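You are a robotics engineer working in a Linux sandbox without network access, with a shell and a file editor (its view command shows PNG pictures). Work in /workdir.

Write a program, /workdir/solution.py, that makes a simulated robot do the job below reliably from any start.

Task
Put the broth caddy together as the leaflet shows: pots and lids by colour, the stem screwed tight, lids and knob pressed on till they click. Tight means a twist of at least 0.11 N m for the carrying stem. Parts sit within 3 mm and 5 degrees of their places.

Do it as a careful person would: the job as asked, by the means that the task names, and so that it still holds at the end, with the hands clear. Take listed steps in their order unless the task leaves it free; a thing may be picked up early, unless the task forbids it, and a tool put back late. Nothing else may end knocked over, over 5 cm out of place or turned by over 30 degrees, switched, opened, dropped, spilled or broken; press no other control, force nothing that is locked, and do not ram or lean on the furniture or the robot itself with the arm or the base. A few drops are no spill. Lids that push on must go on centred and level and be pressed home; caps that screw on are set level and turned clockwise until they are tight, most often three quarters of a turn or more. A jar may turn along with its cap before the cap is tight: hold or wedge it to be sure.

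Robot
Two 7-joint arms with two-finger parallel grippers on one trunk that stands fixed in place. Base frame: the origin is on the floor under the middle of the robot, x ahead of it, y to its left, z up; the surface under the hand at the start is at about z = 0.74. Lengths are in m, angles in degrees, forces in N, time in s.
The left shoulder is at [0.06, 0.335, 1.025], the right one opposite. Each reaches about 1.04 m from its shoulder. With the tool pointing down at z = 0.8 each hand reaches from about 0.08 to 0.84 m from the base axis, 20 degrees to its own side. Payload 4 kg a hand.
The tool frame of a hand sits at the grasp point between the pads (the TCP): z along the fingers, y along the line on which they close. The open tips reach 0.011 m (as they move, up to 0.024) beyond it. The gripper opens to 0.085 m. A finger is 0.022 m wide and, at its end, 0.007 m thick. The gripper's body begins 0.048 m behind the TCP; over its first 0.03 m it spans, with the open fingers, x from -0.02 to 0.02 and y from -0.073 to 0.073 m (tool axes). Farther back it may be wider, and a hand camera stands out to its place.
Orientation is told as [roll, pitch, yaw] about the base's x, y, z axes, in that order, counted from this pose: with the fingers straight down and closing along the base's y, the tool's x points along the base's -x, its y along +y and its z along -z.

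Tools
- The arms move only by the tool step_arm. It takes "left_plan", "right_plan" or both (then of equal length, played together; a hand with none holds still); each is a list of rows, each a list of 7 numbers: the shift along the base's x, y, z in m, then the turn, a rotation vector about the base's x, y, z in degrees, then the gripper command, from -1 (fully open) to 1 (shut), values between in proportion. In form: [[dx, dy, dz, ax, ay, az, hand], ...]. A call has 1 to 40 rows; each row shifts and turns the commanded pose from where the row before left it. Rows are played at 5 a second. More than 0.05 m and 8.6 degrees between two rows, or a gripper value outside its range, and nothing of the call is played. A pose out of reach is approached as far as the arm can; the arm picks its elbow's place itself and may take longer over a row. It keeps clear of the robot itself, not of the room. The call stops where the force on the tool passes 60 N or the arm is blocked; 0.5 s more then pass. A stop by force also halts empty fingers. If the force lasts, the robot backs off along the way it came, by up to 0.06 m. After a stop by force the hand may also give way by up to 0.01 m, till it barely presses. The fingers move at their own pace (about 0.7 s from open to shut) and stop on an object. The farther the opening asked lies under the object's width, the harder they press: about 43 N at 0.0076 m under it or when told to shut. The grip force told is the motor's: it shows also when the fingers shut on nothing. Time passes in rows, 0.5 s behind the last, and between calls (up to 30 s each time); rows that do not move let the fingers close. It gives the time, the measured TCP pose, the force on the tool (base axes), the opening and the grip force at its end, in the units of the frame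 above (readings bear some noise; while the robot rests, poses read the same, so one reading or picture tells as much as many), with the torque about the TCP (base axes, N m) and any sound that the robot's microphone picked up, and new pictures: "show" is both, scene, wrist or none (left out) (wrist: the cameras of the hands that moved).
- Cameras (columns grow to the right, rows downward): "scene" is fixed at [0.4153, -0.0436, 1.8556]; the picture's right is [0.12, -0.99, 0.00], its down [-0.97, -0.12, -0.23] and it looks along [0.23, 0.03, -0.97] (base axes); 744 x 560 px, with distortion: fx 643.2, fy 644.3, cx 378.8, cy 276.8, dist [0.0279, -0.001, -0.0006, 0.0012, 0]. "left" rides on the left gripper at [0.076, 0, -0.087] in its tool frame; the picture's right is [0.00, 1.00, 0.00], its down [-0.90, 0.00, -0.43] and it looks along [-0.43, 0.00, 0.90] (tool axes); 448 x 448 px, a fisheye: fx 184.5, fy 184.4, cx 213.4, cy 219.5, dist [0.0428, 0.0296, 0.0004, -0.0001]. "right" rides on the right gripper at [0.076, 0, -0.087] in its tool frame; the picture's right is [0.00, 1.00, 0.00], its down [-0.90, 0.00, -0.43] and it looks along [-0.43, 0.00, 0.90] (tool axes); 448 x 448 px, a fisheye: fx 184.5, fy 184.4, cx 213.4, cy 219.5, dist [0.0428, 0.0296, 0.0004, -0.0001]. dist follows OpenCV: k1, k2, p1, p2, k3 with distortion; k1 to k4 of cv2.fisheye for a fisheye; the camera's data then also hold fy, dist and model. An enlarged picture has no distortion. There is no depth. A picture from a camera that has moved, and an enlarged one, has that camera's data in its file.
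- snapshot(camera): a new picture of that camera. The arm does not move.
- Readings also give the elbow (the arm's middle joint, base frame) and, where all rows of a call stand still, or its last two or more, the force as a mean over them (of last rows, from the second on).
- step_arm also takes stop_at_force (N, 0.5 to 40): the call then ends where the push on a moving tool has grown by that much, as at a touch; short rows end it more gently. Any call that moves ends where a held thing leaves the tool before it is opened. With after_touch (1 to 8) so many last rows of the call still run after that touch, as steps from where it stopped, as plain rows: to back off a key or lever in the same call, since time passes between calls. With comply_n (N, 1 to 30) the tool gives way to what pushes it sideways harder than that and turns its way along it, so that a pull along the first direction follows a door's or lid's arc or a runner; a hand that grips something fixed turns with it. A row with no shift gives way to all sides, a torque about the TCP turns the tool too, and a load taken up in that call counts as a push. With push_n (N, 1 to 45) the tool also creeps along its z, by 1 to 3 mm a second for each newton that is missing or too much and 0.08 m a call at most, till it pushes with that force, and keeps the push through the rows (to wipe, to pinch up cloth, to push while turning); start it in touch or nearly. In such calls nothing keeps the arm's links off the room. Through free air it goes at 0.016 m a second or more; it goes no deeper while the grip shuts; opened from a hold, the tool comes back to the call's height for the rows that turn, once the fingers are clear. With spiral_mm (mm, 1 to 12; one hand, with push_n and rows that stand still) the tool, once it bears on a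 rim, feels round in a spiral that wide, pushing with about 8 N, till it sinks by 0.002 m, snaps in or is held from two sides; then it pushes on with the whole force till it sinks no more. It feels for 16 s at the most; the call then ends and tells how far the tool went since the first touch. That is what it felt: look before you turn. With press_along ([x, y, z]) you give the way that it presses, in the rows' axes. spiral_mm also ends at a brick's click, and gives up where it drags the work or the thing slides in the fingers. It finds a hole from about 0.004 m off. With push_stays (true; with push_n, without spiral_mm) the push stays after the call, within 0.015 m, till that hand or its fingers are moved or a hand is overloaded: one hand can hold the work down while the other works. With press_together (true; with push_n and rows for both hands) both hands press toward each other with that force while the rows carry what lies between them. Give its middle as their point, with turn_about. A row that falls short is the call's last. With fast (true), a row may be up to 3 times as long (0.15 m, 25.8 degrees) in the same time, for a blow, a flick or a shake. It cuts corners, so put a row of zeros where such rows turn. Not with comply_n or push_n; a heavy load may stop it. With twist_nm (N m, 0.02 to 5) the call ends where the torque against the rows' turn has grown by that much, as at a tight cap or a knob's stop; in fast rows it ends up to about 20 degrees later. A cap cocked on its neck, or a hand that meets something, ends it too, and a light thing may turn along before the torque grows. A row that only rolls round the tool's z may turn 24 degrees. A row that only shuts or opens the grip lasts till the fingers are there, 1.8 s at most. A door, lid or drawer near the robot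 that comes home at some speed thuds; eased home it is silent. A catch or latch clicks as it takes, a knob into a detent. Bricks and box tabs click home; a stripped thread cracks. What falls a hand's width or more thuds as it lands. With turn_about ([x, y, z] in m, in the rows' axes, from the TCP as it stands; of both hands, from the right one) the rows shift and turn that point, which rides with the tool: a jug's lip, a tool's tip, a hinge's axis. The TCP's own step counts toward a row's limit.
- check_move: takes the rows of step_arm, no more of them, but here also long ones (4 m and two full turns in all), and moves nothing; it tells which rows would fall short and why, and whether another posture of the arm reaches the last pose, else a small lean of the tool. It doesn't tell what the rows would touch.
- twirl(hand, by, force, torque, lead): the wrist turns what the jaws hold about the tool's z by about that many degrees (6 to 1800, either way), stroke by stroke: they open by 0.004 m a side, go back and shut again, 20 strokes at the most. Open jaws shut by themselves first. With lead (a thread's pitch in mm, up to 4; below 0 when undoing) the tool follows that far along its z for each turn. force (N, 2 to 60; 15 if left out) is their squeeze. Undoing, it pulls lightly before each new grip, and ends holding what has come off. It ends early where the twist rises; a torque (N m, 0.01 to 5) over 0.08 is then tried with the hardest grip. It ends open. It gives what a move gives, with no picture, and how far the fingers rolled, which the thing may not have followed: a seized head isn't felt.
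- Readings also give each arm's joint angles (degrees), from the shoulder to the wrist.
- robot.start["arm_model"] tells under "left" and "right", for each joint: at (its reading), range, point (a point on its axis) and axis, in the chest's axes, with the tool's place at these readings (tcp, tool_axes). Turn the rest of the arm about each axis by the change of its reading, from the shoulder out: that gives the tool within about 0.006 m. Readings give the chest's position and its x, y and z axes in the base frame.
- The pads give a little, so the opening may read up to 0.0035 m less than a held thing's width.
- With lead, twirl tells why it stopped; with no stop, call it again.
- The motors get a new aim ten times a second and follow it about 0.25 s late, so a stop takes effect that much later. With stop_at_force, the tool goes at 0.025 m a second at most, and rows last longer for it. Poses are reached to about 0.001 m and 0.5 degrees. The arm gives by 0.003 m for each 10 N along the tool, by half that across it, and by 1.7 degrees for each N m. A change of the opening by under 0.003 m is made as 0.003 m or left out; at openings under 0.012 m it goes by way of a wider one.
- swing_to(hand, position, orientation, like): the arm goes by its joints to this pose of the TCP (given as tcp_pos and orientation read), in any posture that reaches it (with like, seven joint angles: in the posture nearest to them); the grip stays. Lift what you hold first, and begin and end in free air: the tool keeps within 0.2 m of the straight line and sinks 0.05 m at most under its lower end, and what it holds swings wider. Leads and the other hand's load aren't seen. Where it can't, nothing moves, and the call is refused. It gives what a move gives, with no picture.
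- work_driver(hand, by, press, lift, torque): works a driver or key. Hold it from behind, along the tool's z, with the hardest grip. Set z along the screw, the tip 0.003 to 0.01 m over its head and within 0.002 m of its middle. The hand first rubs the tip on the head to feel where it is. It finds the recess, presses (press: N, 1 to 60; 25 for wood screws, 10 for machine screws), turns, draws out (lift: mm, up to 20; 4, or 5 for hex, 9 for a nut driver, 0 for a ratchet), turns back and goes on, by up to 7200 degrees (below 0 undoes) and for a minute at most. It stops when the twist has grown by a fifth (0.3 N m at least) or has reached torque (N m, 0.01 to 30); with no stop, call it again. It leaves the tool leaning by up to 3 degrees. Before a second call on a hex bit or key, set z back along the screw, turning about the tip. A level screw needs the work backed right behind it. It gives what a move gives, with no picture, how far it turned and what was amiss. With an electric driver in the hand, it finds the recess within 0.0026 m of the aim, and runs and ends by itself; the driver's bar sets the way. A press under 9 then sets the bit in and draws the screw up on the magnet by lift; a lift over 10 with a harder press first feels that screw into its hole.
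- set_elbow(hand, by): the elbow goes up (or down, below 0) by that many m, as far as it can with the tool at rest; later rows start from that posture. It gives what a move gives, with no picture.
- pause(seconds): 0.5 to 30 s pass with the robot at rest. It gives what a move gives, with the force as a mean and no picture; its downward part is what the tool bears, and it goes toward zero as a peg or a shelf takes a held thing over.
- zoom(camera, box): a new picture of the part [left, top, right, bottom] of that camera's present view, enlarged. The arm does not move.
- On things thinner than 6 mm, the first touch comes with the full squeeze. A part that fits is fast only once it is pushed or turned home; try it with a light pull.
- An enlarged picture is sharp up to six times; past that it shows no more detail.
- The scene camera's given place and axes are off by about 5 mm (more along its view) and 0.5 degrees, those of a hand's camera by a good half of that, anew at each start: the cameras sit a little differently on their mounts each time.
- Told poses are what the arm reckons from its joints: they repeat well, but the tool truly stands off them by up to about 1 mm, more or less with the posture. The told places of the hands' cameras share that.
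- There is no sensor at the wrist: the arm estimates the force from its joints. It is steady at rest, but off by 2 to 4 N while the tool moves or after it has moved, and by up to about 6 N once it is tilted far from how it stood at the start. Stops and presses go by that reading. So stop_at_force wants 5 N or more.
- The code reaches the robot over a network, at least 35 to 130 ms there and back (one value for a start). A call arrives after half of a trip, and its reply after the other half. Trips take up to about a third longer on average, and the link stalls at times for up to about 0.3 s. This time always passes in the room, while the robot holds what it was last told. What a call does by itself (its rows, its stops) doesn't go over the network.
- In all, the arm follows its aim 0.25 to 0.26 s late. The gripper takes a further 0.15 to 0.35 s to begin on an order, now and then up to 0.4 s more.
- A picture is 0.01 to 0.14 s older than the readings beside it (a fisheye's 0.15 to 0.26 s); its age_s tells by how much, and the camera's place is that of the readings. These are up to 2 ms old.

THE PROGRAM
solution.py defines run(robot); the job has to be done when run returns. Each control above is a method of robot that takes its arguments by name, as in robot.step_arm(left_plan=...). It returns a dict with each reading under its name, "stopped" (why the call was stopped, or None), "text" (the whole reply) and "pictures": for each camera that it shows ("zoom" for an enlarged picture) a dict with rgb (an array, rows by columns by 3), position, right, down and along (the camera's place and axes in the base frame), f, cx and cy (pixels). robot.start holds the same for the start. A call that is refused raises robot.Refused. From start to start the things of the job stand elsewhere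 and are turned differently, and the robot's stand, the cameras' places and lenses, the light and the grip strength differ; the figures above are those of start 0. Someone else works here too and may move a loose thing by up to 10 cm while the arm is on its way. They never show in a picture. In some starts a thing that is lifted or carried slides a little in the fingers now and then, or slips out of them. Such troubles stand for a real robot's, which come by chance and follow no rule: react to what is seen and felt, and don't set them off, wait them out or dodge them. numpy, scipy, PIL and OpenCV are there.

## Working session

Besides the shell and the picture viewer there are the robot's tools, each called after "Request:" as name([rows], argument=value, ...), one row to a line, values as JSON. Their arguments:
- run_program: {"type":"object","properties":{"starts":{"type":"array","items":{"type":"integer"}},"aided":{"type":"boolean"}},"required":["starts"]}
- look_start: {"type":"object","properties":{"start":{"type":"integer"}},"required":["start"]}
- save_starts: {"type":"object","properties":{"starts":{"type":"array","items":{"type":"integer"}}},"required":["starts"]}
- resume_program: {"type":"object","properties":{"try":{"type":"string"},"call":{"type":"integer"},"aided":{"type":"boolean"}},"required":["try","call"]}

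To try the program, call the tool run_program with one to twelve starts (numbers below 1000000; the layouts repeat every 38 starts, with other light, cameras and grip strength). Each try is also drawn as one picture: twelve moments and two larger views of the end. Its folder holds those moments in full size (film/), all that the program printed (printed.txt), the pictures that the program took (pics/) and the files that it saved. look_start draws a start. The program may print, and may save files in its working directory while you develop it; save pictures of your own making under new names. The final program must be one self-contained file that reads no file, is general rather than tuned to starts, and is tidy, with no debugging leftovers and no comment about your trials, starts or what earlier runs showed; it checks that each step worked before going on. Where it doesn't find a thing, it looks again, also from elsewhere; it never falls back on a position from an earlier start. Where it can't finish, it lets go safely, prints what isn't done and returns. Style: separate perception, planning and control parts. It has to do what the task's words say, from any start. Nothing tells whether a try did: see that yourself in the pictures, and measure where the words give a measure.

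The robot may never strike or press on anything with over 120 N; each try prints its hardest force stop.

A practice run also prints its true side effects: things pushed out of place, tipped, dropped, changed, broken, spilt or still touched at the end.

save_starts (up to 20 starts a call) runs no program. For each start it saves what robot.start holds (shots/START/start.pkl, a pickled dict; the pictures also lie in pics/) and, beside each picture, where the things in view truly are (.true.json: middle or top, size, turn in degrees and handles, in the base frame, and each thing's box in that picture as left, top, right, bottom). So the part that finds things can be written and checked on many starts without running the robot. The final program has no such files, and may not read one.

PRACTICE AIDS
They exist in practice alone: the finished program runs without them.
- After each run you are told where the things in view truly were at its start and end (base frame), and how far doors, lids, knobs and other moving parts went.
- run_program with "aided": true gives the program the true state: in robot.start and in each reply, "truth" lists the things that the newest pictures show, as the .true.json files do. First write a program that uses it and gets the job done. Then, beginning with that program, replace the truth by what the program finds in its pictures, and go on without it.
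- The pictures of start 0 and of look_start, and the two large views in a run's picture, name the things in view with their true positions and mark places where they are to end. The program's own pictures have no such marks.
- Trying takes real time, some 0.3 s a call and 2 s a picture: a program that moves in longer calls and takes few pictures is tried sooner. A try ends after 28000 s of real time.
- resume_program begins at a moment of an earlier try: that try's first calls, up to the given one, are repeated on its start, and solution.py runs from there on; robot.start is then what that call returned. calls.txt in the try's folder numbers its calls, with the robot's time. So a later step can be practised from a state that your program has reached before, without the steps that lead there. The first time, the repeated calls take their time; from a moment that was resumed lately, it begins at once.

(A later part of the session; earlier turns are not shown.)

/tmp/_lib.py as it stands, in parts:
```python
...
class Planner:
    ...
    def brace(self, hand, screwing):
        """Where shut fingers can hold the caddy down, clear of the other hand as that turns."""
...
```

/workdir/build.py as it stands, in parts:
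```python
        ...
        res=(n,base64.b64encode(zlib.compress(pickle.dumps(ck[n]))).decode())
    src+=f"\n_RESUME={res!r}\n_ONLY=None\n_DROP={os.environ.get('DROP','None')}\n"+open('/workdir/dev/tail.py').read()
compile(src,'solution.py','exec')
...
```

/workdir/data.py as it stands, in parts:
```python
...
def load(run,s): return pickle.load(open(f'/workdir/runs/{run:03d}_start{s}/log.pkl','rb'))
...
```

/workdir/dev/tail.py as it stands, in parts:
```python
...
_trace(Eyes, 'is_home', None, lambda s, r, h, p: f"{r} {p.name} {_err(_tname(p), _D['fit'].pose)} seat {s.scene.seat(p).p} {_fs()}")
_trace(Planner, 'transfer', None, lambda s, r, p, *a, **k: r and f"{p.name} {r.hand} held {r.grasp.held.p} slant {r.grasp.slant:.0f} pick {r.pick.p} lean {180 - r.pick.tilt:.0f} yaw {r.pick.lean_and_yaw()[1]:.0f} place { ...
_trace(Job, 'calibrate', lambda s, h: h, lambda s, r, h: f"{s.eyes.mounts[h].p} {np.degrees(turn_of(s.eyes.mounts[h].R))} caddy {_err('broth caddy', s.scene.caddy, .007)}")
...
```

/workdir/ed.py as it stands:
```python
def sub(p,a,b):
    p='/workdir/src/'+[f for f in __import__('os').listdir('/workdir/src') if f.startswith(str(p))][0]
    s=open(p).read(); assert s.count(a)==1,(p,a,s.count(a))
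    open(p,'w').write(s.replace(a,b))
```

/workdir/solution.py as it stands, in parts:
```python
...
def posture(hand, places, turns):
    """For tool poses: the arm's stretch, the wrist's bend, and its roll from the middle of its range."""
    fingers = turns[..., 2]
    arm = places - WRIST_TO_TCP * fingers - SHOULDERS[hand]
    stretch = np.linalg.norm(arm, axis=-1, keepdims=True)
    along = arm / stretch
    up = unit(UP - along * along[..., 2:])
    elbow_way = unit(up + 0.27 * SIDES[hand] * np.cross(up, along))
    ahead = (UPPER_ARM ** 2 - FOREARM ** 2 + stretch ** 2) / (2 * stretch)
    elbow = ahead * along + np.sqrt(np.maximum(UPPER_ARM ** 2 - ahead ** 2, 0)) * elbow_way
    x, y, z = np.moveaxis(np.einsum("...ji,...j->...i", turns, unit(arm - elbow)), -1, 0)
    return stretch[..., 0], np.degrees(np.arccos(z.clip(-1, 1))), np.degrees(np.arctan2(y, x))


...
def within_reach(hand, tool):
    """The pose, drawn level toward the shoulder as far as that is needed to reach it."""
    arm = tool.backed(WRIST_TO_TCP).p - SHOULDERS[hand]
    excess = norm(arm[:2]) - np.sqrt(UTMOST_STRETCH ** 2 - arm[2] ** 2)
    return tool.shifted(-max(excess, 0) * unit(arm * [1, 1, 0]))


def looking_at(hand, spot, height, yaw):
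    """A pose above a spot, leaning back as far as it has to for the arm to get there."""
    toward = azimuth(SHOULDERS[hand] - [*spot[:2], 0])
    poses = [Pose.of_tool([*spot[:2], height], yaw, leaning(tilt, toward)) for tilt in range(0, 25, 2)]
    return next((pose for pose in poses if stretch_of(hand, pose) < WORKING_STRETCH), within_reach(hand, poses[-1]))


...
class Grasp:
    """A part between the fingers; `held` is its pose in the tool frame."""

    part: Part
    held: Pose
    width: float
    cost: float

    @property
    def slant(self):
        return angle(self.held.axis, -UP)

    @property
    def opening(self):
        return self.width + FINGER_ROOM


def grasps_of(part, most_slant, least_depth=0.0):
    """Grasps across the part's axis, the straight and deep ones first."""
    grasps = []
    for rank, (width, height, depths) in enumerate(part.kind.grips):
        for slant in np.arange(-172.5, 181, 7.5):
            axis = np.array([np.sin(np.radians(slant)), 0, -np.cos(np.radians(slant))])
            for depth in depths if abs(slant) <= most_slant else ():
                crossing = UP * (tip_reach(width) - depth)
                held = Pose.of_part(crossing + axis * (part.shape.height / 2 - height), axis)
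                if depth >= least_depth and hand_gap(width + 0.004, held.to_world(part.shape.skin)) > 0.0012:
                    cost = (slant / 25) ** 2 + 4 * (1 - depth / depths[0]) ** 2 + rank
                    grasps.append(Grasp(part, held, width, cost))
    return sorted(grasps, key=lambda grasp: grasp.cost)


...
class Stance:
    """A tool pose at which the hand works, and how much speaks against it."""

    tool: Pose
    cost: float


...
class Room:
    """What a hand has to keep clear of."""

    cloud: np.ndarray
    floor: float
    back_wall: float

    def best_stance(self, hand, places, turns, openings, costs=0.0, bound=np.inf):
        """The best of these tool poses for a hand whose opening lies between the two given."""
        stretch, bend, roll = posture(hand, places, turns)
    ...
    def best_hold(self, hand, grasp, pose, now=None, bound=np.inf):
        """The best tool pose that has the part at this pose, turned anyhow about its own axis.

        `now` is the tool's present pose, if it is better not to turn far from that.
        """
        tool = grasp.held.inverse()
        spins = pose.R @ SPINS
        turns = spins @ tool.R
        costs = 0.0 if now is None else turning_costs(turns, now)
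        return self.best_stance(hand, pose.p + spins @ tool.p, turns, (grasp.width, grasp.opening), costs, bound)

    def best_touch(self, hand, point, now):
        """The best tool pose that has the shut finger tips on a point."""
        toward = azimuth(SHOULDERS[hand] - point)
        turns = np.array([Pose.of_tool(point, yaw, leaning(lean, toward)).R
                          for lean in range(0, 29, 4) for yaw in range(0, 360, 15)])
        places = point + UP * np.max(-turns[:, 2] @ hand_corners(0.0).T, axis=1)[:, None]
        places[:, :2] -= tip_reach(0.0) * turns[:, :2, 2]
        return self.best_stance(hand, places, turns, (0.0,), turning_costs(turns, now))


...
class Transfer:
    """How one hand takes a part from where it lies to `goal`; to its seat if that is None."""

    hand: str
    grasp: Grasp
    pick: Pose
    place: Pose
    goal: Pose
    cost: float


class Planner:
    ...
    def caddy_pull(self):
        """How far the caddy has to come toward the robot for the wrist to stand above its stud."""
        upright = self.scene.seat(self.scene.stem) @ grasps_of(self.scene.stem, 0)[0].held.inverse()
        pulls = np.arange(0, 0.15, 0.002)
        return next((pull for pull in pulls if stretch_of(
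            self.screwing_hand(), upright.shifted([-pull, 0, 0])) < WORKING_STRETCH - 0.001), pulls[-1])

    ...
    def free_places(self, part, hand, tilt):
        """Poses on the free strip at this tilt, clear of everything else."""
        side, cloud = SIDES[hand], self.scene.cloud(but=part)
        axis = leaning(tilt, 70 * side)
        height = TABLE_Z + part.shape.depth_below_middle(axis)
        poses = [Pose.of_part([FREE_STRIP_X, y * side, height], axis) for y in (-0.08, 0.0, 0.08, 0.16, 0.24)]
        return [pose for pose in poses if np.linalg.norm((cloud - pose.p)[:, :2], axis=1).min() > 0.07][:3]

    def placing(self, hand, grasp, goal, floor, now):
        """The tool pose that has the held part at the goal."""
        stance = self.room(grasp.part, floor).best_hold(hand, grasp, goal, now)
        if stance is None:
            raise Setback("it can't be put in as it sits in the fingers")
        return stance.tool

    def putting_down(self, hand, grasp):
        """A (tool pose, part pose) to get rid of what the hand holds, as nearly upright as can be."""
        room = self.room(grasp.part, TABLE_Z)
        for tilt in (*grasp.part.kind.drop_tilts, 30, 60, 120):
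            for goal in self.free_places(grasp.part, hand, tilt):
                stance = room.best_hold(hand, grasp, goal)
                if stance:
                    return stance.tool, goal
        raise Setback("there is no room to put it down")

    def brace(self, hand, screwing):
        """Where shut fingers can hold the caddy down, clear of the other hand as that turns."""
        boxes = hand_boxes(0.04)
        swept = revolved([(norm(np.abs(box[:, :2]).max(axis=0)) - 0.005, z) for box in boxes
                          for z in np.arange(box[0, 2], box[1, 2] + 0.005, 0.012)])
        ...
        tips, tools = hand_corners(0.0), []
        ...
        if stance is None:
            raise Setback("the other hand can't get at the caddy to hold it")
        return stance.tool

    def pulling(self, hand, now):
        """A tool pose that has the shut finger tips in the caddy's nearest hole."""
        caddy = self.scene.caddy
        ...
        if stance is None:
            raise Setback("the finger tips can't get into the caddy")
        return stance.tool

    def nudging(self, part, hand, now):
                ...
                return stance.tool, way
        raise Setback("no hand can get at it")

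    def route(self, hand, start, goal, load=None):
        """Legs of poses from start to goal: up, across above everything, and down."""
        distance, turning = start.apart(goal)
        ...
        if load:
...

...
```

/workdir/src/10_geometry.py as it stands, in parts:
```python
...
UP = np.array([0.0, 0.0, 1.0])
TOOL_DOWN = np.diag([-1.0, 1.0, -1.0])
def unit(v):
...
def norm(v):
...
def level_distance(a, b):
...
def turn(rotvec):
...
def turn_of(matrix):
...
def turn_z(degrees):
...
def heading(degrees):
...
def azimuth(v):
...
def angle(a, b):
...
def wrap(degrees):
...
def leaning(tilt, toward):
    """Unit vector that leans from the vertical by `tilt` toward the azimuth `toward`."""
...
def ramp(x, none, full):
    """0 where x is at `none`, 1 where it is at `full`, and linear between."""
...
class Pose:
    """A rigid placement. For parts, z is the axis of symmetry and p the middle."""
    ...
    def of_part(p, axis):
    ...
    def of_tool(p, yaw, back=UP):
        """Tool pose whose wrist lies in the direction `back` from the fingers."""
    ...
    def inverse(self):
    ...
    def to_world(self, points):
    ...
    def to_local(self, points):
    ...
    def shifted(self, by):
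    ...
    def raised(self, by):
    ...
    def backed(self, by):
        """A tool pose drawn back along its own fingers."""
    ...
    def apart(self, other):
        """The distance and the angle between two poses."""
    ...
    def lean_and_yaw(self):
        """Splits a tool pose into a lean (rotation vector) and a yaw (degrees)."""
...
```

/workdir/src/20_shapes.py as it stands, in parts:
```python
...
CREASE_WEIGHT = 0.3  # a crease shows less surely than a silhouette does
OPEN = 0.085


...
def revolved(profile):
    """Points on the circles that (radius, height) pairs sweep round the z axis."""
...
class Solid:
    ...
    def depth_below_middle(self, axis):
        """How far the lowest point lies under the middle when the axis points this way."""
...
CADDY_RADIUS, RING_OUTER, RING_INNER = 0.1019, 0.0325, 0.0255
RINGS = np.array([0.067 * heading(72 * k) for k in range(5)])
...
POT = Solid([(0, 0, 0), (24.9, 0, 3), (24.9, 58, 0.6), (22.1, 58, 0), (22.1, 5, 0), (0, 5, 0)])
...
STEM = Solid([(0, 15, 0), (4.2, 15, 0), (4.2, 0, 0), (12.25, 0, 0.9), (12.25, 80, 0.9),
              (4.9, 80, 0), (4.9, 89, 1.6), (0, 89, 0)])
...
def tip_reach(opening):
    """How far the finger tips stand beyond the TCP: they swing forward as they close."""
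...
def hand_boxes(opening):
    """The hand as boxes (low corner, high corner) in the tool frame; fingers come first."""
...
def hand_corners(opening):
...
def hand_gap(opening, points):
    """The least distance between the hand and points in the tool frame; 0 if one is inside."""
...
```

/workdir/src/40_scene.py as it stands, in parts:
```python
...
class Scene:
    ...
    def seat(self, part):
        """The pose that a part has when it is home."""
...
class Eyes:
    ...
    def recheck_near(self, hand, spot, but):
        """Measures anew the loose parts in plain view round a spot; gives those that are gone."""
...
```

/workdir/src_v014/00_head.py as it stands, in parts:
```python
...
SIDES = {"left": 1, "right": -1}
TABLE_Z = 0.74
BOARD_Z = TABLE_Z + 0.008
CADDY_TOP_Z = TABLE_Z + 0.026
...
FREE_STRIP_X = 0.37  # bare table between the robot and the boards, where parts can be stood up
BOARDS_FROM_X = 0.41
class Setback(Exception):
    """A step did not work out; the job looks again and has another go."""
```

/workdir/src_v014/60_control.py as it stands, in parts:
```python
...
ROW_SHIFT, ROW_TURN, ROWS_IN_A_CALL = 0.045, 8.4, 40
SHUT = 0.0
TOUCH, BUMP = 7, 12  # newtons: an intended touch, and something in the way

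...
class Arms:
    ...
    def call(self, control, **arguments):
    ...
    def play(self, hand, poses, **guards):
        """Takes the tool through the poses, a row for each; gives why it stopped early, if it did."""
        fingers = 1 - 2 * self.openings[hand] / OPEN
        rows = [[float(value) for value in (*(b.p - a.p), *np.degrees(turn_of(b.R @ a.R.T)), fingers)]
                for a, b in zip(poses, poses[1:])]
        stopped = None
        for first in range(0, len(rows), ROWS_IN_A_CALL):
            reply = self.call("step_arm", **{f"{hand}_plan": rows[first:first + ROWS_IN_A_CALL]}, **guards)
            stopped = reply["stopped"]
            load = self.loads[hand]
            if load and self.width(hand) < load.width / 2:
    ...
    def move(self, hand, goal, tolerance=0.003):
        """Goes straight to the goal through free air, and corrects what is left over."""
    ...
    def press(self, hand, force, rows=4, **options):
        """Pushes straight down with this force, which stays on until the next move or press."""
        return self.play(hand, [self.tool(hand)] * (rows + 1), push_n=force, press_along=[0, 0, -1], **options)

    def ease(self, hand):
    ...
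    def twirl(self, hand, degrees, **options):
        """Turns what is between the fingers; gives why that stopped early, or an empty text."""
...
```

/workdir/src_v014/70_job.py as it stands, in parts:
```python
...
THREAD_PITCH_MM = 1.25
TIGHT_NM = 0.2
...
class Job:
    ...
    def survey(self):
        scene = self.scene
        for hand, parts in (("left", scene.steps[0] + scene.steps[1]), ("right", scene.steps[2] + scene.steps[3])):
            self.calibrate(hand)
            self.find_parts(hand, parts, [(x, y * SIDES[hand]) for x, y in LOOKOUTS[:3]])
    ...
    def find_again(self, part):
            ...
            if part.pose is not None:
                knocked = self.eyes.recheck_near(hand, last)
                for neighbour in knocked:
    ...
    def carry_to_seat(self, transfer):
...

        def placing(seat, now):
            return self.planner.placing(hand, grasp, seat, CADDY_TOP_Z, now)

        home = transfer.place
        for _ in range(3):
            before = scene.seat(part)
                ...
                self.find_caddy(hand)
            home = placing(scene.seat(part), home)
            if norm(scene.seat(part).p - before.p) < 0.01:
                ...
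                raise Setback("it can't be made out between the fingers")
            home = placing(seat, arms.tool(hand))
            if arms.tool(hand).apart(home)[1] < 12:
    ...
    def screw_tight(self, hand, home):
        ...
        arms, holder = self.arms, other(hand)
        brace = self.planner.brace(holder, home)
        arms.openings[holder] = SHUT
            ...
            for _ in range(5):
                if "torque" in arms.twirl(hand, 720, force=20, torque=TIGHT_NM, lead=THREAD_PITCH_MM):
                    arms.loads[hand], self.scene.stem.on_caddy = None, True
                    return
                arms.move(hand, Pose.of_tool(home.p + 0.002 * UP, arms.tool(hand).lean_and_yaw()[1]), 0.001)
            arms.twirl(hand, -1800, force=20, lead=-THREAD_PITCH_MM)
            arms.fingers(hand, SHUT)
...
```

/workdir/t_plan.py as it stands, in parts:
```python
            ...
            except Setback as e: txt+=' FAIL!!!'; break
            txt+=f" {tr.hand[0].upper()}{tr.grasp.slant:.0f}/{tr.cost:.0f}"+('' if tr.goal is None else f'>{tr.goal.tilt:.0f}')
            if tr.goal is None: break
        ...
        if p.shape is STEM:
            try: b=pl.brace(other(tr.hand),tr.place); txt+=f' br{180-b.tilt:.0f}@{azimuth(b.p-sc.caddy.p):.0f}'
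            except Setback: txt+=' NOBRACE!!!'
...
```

```bash
cd /workdir && cat > src/50_planning.py <<'E'
# ======================================================================================
# Planning: reach, grasps and routes
# ======================================================================================

SHOULDERS = {hand: np.array([0.06, 0.335 * side, 1.025]) for hand, side in SIDES.items()}
UPPER_ARM, FOREARM, WRIST_TO_TCP = 0.4208, 0.3143, 0.31
WORKING_STRETCH = 0.718  # shoulder to wrist, where the hand touches things
UTMOST_STRETCH = 0.728
FINGER_ROOM = 0.016  # how much wider than a part the fingers are when they come
STANDOFF = 0.07  # how far from a part the hand stops to look at it
SPINS = np.array([turn_z(spin) for spin in range(0, 360, 10)])


def posture(hand, places, turns):
    """For tool poses: the arm's stretch, the wrist's bend, and its roll from mid range."""
    fingers = turns[..., 2]
    arm = places - WRIST_TO_TCP * fingers - SHOULDERS[hand]
    stretch = np.linalg.norm(arm, axis=-1, keepdims=True)
    along = arm / stretch
    up = unit(UP - along * along[..., 2:])
    elbow_way = unit(up + 0.27 * SIDES[hand] * np.cross(up, along))
    ahead = (UPPER_ARM ** 2 - FOREARM ** 2 + stretch ** 2) / (2 * stretch)
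    elbow = ahead * along + np.sqrt(np.maximum(UPPER_ARM ** 2 - ahead ** 2, 0)) * elbow_way
    x, y, z = np.moveaxis(np.einsum("...ji,...j->...i", turns, unit(arm - elbow)), -1, 0)
    return stretch[..., 0], np.degrees(np.arccos(z.clip(-1, 1))), np.degrees(np.arctan2(y, x))


def stacked(poses):
    return np.array([pose.p for pose in poses]), np.array([pose.R for pose in poses])


def stretch_of(hand, tool):
    return norm(tool.backed(WRIST_TO_TCP).p - SHOULDERS[hand])


def within_reach(hand, tool):
    """The pose, drawn level toward the shoulder as far as that is needed to reach it."""
    arm = tool.backed(WRIST_TO_TCP).p - SHOULDERS[hand]
    excess = norm(arm[:2]) - np.sqrt(UTMOST_STRETCH ** 2 - arm[2] ** 2)
    return tool.shifted(-max(excess, 0) * unit(arm * [1, 1, 0]))


def looking_at(hand, spot, height, yaw):
    """A pose above a spot, leaning back as far as it has to for the arm to get there."""
    toward = azimuth(SHOULDERS[hand] - [*spot[:2], 0])
    for tilt in range(0, 25, 2):
        pose = Pose.of_tool([*spot[:2], height], yaw, leaning(tilt, toward))
        if stretch_of(hand, pose) < WORKING_STRETCH:
            break
    return within_reach(hand, pose)


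def parking(hand):
    return Pose.of_tool([0.46, 0.44 * SIDES[hand], 0.97], 90 * SIDES[hand])


def sweep(hand, start, goal):
    """Closely spaced poses from start to goal, within reach and the way round the wrist can go."""
    (lean, yaw), (end_lean, end_yaw) = start.lean_and_yaw(), goal.lean_and_yaw()

    def between(yawing):
        turning = np.hypot(np.degrees(norm(end_lean - lean)), yawing)
        count = int(max(norm(goal.p - start.p) / 0.01, turning / 2)) + 2
        poses = [Pose(start.p + t * (goal.p - start.p),
                      turn(lean + t * (end_lean - lean)) @ turn_z(yaw + t * yawing) @ TOOL_DOWN)
                 for t in np.linspace(0, 1, count)]
        return [within_reach(hand, pose) for pose in poses]

    def most_roll(poses):
        return np.abs(np.unwrap(posture(hand, *stacked(poses))[2], period=360)).max()

    short = wrap(end_yaw - yaw)
    if abs(short) < 15:
        return between(short)
    return min(between(short), between(short - 360 * np.sign(short)), key=most_roll)


@dataclass
class Grasp:
    """A part between the fingers; `held` is its pose in the tool frame."""

    part: Part
    held: Pose
    width: float
    cost: float

    @property
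    def opening(self):
        return self.width + FINGER_ROOM


def grasps_of(part, most_slant, least_depth=0.0):
    """Grasps across the part's axis, the straight and deep ones first."""
    grasps = []
    slants = [slant for slant in np.arange(-172.5, 181, 7.5) if abs(slant) <= most_slant]
    for rank, (width, height, depths) in enumerate(part.kind.grips):
        for slant, depth in itertools.product(slants, depths):
            axis = leaning(180 - slant, 0)
            crossing = UP * (tip_reach(width) - depth)
            held = Pose.of_part(crossing + axis * (part.shape.height / 2 - height), axis)
            clear = hand_gap(width + 0.004, held.to_world(part.shape.skin)) > 0.0012
            if clear and depth >= least_depth:
                cost = (slant / 25) ** 2 + 4 * (1 - depth / depths[0]) ** 2 + rank
                grasps.append(Grasp(part, held, width, cost))
    return sorted(grasps, key=lambda grasp: grasp.cost)


@dataclass
class Stance:
    """A tool pose at which the hand works, and how much speaks against it."""

    tool: Pose
    cost: float


def turning_costs(turns, now):
    return np.sqrt(np.maximum(3 - np.sum(turns * now.R, axis=(1, 2)), 0)) / 2


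@dataclass
class Room:
    """What a hand has to keep clear of."""

    cloud: np.ndarray
    floor: float
    back_wall: float

    def awkwardness(self, hand, places, turns, openings):
        """For tool poses, what posture, floor and back wall hold against them; inf if barred."""
        stretch, bend, roll = posture(hand, places, turns)
        corners = np.concatenate([hand_corners(opening) for opening in openings])
        low = places[:, 2] + np.min(turns[:, 2] @ corners.T, axis=1)
        outward = np.array([1, 0, -0.5])  # the leaflet behind the parts leans back
        overhang = ((places - TABLE_Z * UP) @ outward - self.back_wall
                    + np.max(outward @ turns @ corners.T, axis=1))
        wrists = places - WRIST_TO_TCP * turns[:, :, 2]
        lean = np.degrees(np.arccos(-turns[:, 2, 2].clip(-1, 1)))
        possible = ((stretch < WORKING_STRETCH) & (stretch > 0.36) & (bend > 25) & (bend < 112)
                    & (lean < 62) & (np.abs(roll) < 155) & (low > self.floor + 0.002)
                    & (overhang < 0.025) & (wrists[:, 1] * SIDES[hand] > -0.2)
                    & (wrists[:, 0] > 0.25))
        strain = ((lean / 40) ** 2 + (roll / 150) ** 4 + ramp(stretch, 0.69, 0.72) ** 2
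                  + ramp(stretch, 0.5, 0.36) + 2 * ramp(bend, 45, 25) + ramp(bend, 95, 112))
        closeness = (6 * ramp(overhang, -0.005, 0.025) ** 2 + ramp(low - self.floor, 0.004, 0.002)
                     + 10 * ((low < BOARD_Z + 0.002) & (places[:, 0] > BOARDS_FROM_X)))
        return np.where(possible, strain + closeness, np.inf)

    def best_stance(self, hand, places, turns, openings, costs=0.0, bound=np.inf):
        """The best of these tool poses for a hand with these openings, if it beats the bound."""
        costs = costs + self.awkwardness(hand, places, turns, openings)
        best = None
        for i in np.argsort(costs, kind="stable"):
            if costs[i] >= bound:
                break
            tool = Pose(places[i], turns[i])
            gap = hand_gap(max(openings), tool.to_local(self.cloud))
            cost = costs[i] + 8 * ramp(gap, 0.014, 0.002) ** 2
            if gap > 0.002 and cost < bound:
                best, bound = Stance(tool, cost), cost
        return best

    def best_hold(self, hand, grasp, pose, now=None, bound=np.inf):
        """The best tool pose that has the part at this pose, turned anyhow about its own axis.

        `now` is the tool's present pose, if it is better not to turn far from that.
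        """
        tool, spins = grasp.held.inverse(), pose.R @ SPINS
        places, turns = pose.p + spins @ tool.p, spins @ tool.R
        costs = 0.0 if now is None else turning_costs(turns, now)
        return self.best_stance(hand, places, turns, (grasp.width, grasp.opening), costs, bound)

    def best_touch(self, hand, point, now):
        """The best tool pose that has the shut finger tips on a point."""
        toward = azimuth(SHOULDERS[hand] - point)
        turns = np.array([Pose.of_tool(point, yaw, leaning(lean, toward)).R
                          for lean in range(0, 29, 4) for yaw in range(0, 360, 15)])
        places = point + UP * np.max(-turns[:, 2] @ hand_corners(SHUT).T, axis=1)[:, None]
        places[:, :2] -= tip_reach(SHUT) * turns[:, :2, 2]
        return self.best_stance(hand, places, turns, (SHUT,), turning_costs(turns, now))


@dataclass
class Transfer:
    """How one hand takes a part from where it lies to `goal`; to its seat if that is None."""

    hand: str
    grasp: Grasp
    pick: Pose
    place: Pose
    goal: Pose
    cost: float


class Planner:
    """Works out from the scene where the hands have to be; it moves nothing."""

    def __init__(self, scene):
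        self.scene = scene

    def room(self, part, floor):
        wall = max(self.scene.back_wall, self.scene.caddy.p[0] + CADDY_RADIUS)
        if part.pose is not None:
            wall = max(wall, part.pose.to_world(part.shape.skin)[:, 0].max())
        return Room(self.scene.cloud(but=part), floor, wall)

    def route(self, hand, start, goal, load=None):
        """Legs of poses from start to goal: up, across above everything, and down."""
        if level_distance(start.p, goal.p) < 0.025 and start.apart(goal)[1] < 15:
            return [sweep(hand, start, goal)]
        underside = hand_corners(0.03)
        if load:
            underside = np.concatenate([underside, load.held.to_world(load.part.shape.skin)])
        top = np.max(self.scene.cloud()[:, 2], initial=BOARD_Z + POT.height) + 0.025
        across = [pose.raised(max(0.0, top - pose.to_world(underside)[:, 2].min()))
                  for pose in sweep(hand, start, goal)]
        return [sweep(hand, start, across[0]), [within_reach(hand, pose) for pose in across],
                sweep(hand, across[-1], goal)]

    # ---- carrying parts

    def transfer(self, part, tools):
        """Straight to the part's seat if that can be done, else to a better start on the strip.

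        `tools` are the present poses of the hands. Gives None if no hand can get at the part.
        """
        kind, tilt = part.kind, part.pose.tilt
        if tilt <= kind.direct_tilt:
            hands = [self.screwing_hand()] if part.shape is STEM else list(SIDES)
            grasps = [grasp for grasp in grasps_of(part, kind.grip_slant, 0.005)
                      if grasp.width == kind.grips[0][0]]
            goals = {hand: [self.scene.seat(part)] for hand in hands}
            best = self.cheapest(part, grasps, goals, CADDY_TOP_Z, tools)
            if best:
                best.goal = None
                return best
        grasps = grasps_of(part, 180)
        for new_tilt in kind.drop_tilts:
            if tilt - 110 < new_tilt < tilt + 20:
                goals = {hand: self.free_places(part, hand, new_tilt) for hand in SIDES}
                best = self.cheapest(part, grasps, goals, TABLE_Z, tools)
                if best:
                    return best
        return None

    def cheapest(self, part, grasps, goals, floor, tools):
        """The best transfer with one of these grasps to one of each hand's goals, or None."""
        here, there = self.room(part, part.floor), self.room(part, floor)
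        best, bound = None, np.inf
        for grasp, hand in itertools.product(grasps, goals):
            spent = grasp.cost + 2 * ramp(part.pose.p[1] * SIDES[hand], 0.05, -0.1)
            if spent >= bound:
                continue
            pick = here.best_hold(hand, grasp, part.pose, tools[hand], bound - spent)
            for goal in goals[hand] if pick else ():
                place = there.best_hold(hand, grasp, goal, None, bound - spent - pick.cost)
                if place:
                    bound = spent + pick.cost + place.cost
                    best = Transfer(hand, grasp, pick.tool, place.tool, goal, bound)
        return best

    def free_places(self, part, hand, tilt):
        """Poses on the free strip at this tilt, clear of everything else."""
        side, cloud = SIDES[hand], self.scene.cloud(but=part)
        axis = leaning(tilt, 70 * side)
        height = TABLE_Z + part.shape.depth_below_middle(axis)
        poses = [Pose.of_part([FREE_STRIP_X, y * side, height], axis)
                 for y in (-0.08, 0.0, 0.08, 0.16, 0.24)]
        return [pose for pose in poses if np.hypot(*(cloud - pose.p).T[:2]).min() > 0.07][:3]

    def seating(self, hand, grasp, seat, now):
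        """The tool pose that has the held part on its seat."""
        stance = self.room(grasp.part, CADDY_TOP_Z).best_hold(hand, grasp, seat, now)
        if stance is None:
            raise Setback("it can't be put in as it sits in the fingers")
        return stance.tool

    def putting_down(self, hand, grasp):
        """A tool pose and a part pose to set the load on the strip, as upright as can be."""
        room = self.room(grasp.part, TABLE_Z)
        for tilt in (*grasp.part.kind.drop_tilts, 30, 60, 120):
            for goal in self.free_places(grasp.part, hand, tilt):
                stance = room.best_hold(hand, grasp, goal)
                if stance:
                    return stance.tool, goal
        raise Setback("there is no room to put it down")

    def nudging(self, part, hand, now):
        """A tool pose beside a part and a way to push it: from the caddy, else to the strip."""
        middle, skin = part.pose.p, part.pose.to_world(part.shape.skin)
        at_caddy = level_distance(middle, self.scene.caddy.p) < CADDY_RADIUS + 0.04
        wanted = azimuth(middle - self.scene.caddy.p if at_caddy else [FREE_STRIP_X - middle[0], 0])
        room = self.room(part, part.floor)
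        room.cloud = np.concatenate([room.cloud, skin])
        for swing, rise in itertools.product((0, 40, -40, 80, -80), (-0.004, 0.006)):
            way = heading(wanted + swing)
            behind = middle - (np.max((middle - skin) @ way) + 0.016) * way
            stance = room.best_touch(hand, behind + rise * UP, now)
            if stance:
                return stance.tool, way
        raise Setback("no hand can get at it")

    # ---- screwing

    def screwing_hand(self):
        above = Pose.of_tool(self.scene.caddy.p, 0)
        return min(SIDES, key=lambda hand: stretch_of(hand, above))

    def caddy_pull(self):
        """How far the caddy has to come toward the robot for the wrist to stand above its stud."""
        stem, hand = self.scene.stem, self.screwing_hand()
        upright = self.scene.seat(stem) @ grasps_of(stem, 0)[0].held.inverse()
        for pull in np.arange(0, 0.15, 0.002):
            if stretch_of(hand, upright.shifted([-pull, 0, 0])) < WORKING_STRETCH - 0.001:
                break
        return pull

    def pulling(self, hand, now):
        """A tool pose that has the shut finger tips in the caddy's nearest hole."""
        caddy = self.scene.caddy
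        hole = min(caddy.to_world(RINGS), key=lambda middle: middle[0])
        room = Room(self.scene.cloud(caddy=False), TABLE_Z, caddy.p[0] + CADDY_RADIUS)
        stance = room.best_touch(hand, hole - 0.012 * UP, now)
        if stance is None:
            raise Setback("the finger tips can't get into the caddy")
        return stance.tool

    def bracing(self, hand, screwing):
        """Where shut fingers can hold the caddy down, clear of the other hand as that turns."""
        caddy = self.scene.caddy
        swept = revolved([(norm(np.abs(box[:, :2]).max(axis=0)) - 0.005, z)
                          for box in hand_boxes(0.04)
                          for z in np.arange(box[0, 2], box[1, 2] + 0.005, 0.012)])
        cloud = np.concatenate([self.scene.cloud(but=self.scene.stem, caddy=False),
                                screwing.to_world(swept)])
        tips, tools = hand_corners(SHUT), []
        for gap, lean, swing, yaw in itertools.product(range(5), (28, 36, 44), (-30, 0, 30),
                                                       range(0, 360, 30)):
            outward = azimuth(caddy.R[:, 0]) + 72 * gap + 36
            tool = Pose.of_tool(np.zeros(3), yaw, leaning(lean, outward + swing))
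            corners = tool.to_world(tips[tips[:, 2] > 0.02])
            contact = corners[corners[:, 2] < corners[:, 2].min() + 0.0005].mean(axis=0)
            tools.append(tool.shifted(caddy.p + 0.09 * heading(outward) - contact))
        places, turns = stacked(tools)
        off_side = 4 * ramp(-turns[:, 1, 2] * SIDES[hand], 0.4, -0.2)
        room = Room(cloud, CADDY_TOP_Z - 0.007, caddy.p[0] + CADDY_RADIUS)
        stance = room.best_stance(hand, places, turns, (SHUT,), off_side)
        if stance is None:
            raise Setback("the other hand can't get at the caddy to hold it")
        return stance.tool


E
python - <<'E'
from ed import sub
sub(20,'OPEN = 0.085\n','SHUT, OPEN = 0.0, 0.085\n')
sub(60,'SHUT = 0.0\n','')
sub(60,'''        """Takes the tool through the poses, a row for each; gives why it stopped early, if it did."""
        fingers = 1 - 2 * self.openings[hand] / OPEN
        rows = [[float(value) for value in (*(b.p - a.p), *np.degrees(turn_of(b.R @ a.R.T)), fingers)]
                for a, b in zip(poses, poses[1:])]
''','''        """Takes the tool through the poses, a row for each; gives why it stopped early, if so."""
        fingers = 1 - 2 * self.openings[hand] / OPEN
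        rows = [np.r_[b.p - a.p, np.degrees(turn_of(b.R @ a.R.T)), fingers].tolist()
                for a, b in zip(poses, poses[1:])]
''')
sub(60,'''            reply = self.call("step_arm", **{f"{hand}_plan": rows[first:first + ROWS_IN_A_CALL]}, **guards)
            stopped = reply["stopped"]
''','''            plan = {f"{hand}_plan": rows[first:first + ROWS_IN_A_CALL]}
            stopped = self.call("step_arm", **plan, **guards)["stopped"]
''')
sub(60,'''        return self.play(hand, [self.tool(hand)] * (rows + 1), push_n=force, press_along=[0, 0, -1], **options)
''','''        standing = [self.tool(hand)] * (rows + 1)
        self.play(hand, standing, push_n=force, press_along=[0, 0, -1], **options)
''')
sub(70,'''        for hand, parts in (("left", scene.steps[0] + scene.steps[1]), ("right", scene.steps[2] + scene.steps[3])):
''','''        stem, pots, lids, knob = scene.steps
        for hand, parts in (("left", stem + pots), ("right", lids + knob)):
''')
sub(70,'''                if "torque" in arms.twirl(hand, 720, force=20, torque=TIGHT_NM, lead=THREAD_PITCH_MM):
''','''                stopped = arms.twirl(hand, 720, force=20, torque=TIGHT_NM, lead=THREAD_PITCH_MM)
                if "torque" in stopped:
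''')
sub(70,'''                arms.move(hand, Pose.of_tool(home.p + 0.002 * UP, arms.tool(hand).lean_and_yaw()[1]), 0.001)
''','''                yaw = arms.tool(hand).lean_and_yaw()[1]
                arms.move(hand, Pose.of_tool(home.p + 0.002 * UP, yaw), 0.001)
''')
sub(70,'self.planner.brace(holder, home)','self.planner.bracing(holder, home)')
sub(70,'self.eyes.recheck_near(hand, last)','self.eyes.recheck_near(hand, last, but=part)')
sub(70,'''
        def placing(seat, now):
            return self.planner.placing(hand, grasp, seat, CADDY_TOP_Z, now)

''','')
sub(70,'home = placing(scene.seat(part), home)','home = self.planner.seating(hand, grasp, scene.seat(part), home)')
sub(70,'home = placing(seat, arms.tool(hand))','home = self.planner.seating(hand, grasp, seat, arms.tool(hand))')
s=open('dev/tail.py').read().replace('{r.grasp.slant:.0f}','{angle(r.grasp.held.axis, -UP):.0f}'); open('dev/tail.py','w').write(s)
s=open('t_plan.py').read().replace('{tr.grasp.slant:.0f}','{angle(tr.grasp.held.axis,-UP):.0f}').replace('pl.brace(','pl.bracing(').replace("            txt+=f\" {tr.hand","            if tr is None: txt+=' FAIL!!!'; break\n            txt+=f\" {tr.hand"); open('t_plan.py','w').write(s)
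E
cat src/70_job.py | sed -n 1,130p; python t_plan.py 0 4 25 26 29 30 33 34 35 36 37 5
```

```text
# ======================================================================================
# The job
# ======================================================================================

GOES_PER_PART = 14
CLICK_FORCES = (14, 24, 32, 40)
THREAD_PITCH_MM = 1.25
TIGHT_NM = 0.2
LOOKOUTS = ((0.62, 0.30), (0.64, 0.48), (0.62, 0.10), (0.44, 0.12), (0.44, 0.38))


def other(hand):
    return "left" if hand == "right" else "right"


def nearer_hand(spot):
    return "left" if spot[1] > -0.03 else "right"


class Job:
    def __init__(self, robot):
        self.scene = Scene()
        self.arms = Arms(robot)
        self.eyes = Eyes(robot, self.arms, self.scene)
        self.planner = Planner(self.scene)

    # ---- getting about

    def travel(self, hand, goal):
        arms = self.arms
        goal = within_reach(hand, goal)
        distance, turning = arms.tool(hand).apart(goal)
        if distance > 0.003 or turning > 1.5:
            arms.follow(hand, self.planner.route(hand, arms.tool(hand), goal, arms.loads[hand]))
        arms.move(hand, goal)

    def park(self, hand):
        if norm(self.arms.tool(hand).p - parking(hand).p) > 0.02:
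            self.travel(hand, parking(hand))

    def look_from(self, hand, spot, height=0.96, yaw=90):
        self.park(other(hand))
        self.travel(hand, looking_at(hand, spot, height, yaw * SIDES[hand]))

    # ---- finding things

    def find_caddy(self, hand):
        side = SIDES[hand]
        for x, y in ((0.60, 0.0), (0.68, 0.04), (0.52, 0.04), (0.60, 0.14), (0.60, -0.10)):
            self.look_from(hand, (x, y * side))
            if self.eyes.find_caddy(hand):
                return
        raise Setback("the caddy is not to be seen")

    def calibrate(self, hand):
        """Finds how the hand's camera sits on its mount, from three sides of the caddy."""
        for _ in range(3):
            self.find_caddy(hand)
            sightings = []
            for yaw in (30, 120, 210):
                self.look_from(hand, self.scene.caddy.p, 0.90, yaw)
                sightings.append(self.eyes.sight_caddy(hand))
            if all(sightings):
                mount, caddy, misfit = solve_mount(sightings)
                if misfit < 6:
                    self.eyes.mounts[hand], self.scene.caddy = mount, caddy
                    return
        raise Setback("the caddy doesn't look the same from all sides")

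    def find_parts(self, hand, parts, spots):
        for spot in spots:
            missing = [part for part in parts if part.pose is None]
            if missing:
                self.look_from(hand, spot)
                self.eyes.find_parts(hand, missing)

    def survey(self):
        scene = self.scene
        stem, pots, lids, knob = scene.steps
        for hand, parts in (("left", stem + pots), ("right", lids + knob)):
            self.calibrate(hand)
            self.find_parts(hand, parts, [(x, y * SIDES[hand]) for x, y in LOOKOUTS[:3]])
        scene.back_wall = scene.cloud()[:, 0].max()

    def find_again(self, part):
        """Looks for a part where it was last, then all over the table."""
        part.astray = True
        last = part.last_place if part.last_place is not None else self.scene.caddy.p
        lookouts = [(x, y * side) for x, y in LOOKOUTS for side in SIDES.values()]
        for spot in [last[:2]] + sorted(lookouts, key=lambda spot: norm(spot - last[:2])):
            hand = nearer_hand(spot)
            self.find_parts(hand, [part], [spot])
            if part.pose is not None:
                knocked = self.eyes.recheck_near(hand, last, but=part)
                for neighbour in knocked:
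                    neighbour.astray = True
                self.find_parts(hand, knocked, [spot])
                return
        part.mirages = []
        part.goes += GOES_PER_PART // 4
        raise Setback("it is not to be seen")

    # ---- picking up and putting down

    def approach(self, part):
        """Plans a transfer and brings the hand over the part, until plan and last look agree."""
        arms = self.arms
        looked = None
        for _ in range(5):
            transfer = self.planner.transfer(part, {hand: arms.tool(hand) for hand in SIDES})
            if transfer is None:
                return None
            hand, hover = transfer.hand, transfer.pick.backed(STANDOFF)
            distance, turning = arms.tool(hand).apart(hover)
            self.park(other(hand))
            arms.openings[hand] = transfer.grasp.opening
            if looked == hand and distance < 0.04 and turning < 35:
                return transfer
            self.travel(hand, hover)
            if not self.eyes.track_part(hand, part, part.pose.p):
                raise Setback("it is no longer where it was")
            looked = hand
        raise Setback("it doesn't keep its place")

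    def pick_up(self, transfer):
        arms, hand, grasp, pick = self.arms, transfer.hand, transfer.grasp, transfer.pick
        part = grasp.part
        self.travel(hand, pick.backed(STANDOFF - 0.015))
        touched = arms.feel(hand, pick, TOUCH + 2)
        short = pick.to_local(arms.tool(hand).p) @ -UP
4 bs L60/19>0 R0/2 br44@176|wp L0/0|bp L0/0|gp L8/0|yp L8/1|rp L0/0|wl R0/2|bl R0/1|gl R0/1|yl R0/1|rl R7/2|bk R8/1 1s
25 bs L60/18>0 R0/2 br36@110|wp L0/0|bp L0/0|gp L8/1|yp L15/2|rp L0/0|wl R0/2|bl R0/1|gl R0/1|yl R0/1|rl R0/2|bk R8/1 1s
26 bs L45/11>0 R0/2 br44@111|wp L7/1|bp L0/0|gp L8/1|yp L22/3|rp L0/0|wl R0/2|bl R0/1|gl R0/2|yl R0/1|rl R7/2|bk R0/0 1s
29 bs R45/12>0 R0/2 br44@-178|wp L0/0|bp L8/1|gp L15/2|yp R15/3|rp L15/3|wl R0/1|bl R0/1|gl R0/1|yl R0/1|rl R0/1|bk R8/1 1s
30 bs L90/21>90 R45/11>0 L0/2 br36@-112|wp L15/2|bp L0/1|gp L8/1|yp L0/1|rp L0/0|wl R0/1|bl R8/2|gl R8/2|yl R8/2|rl R0/2|bk R8/1 2s
33 bs L52/19>0 R0/2 br36@112|wp L0/0|bp L8/1|gp L15/2|yp R15/3|rp L8/1|wl R0/1|bl R0/1|gl R0/1|yl R8/2|rl R0/1|bk R15/1 2s
34 bs L60/13>0 R0/2 br36@105|wp L0/0|bp L0/0|gp L8/1|yp L8/1|rp L0/0|wl R0/1|bl R8/2|gl R8/2|yl R8/2|rl R0/2|bk R8/1 1s
35 bs L52/12>0 R0/2 br44@171|wp L8/1|bp L15/2|gp L15/4|yp L7/1|rp L0/0|wl R0/1|bl R0/1|gl R0/1|yl R0/1|rl R0/2|bk R8/0 1s
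36 bs L90/16>90 R60/13>0 R0/1 br44@177|wp L15/2|bp L0/0|gp L8/0|yp L8/1|rp L0/0|wl R0/1|bl R0/1|gl R0/1|yl R0/1|rl R7/2|bk R8/1 2s
37 bs L97/20>90 R45/11>0 R0/2 br36@111|wp L0/0|bp L23/3|gp L23/5|yp R15/3|rp L15/4|wl R0/1|bl R0/2|gl R8/2|yl R8/2|rl R0/1|bk R0/0 3s
5 bs R60/14>0 R0/2 br36@111|wp L7/1|bp L8/1|gp L15/2|yp R23/4|rp L8/1|wl R0/1|bl R0/1|gl R0/1|yl R8/2|rl R0/1|bk R8/1 1s
```

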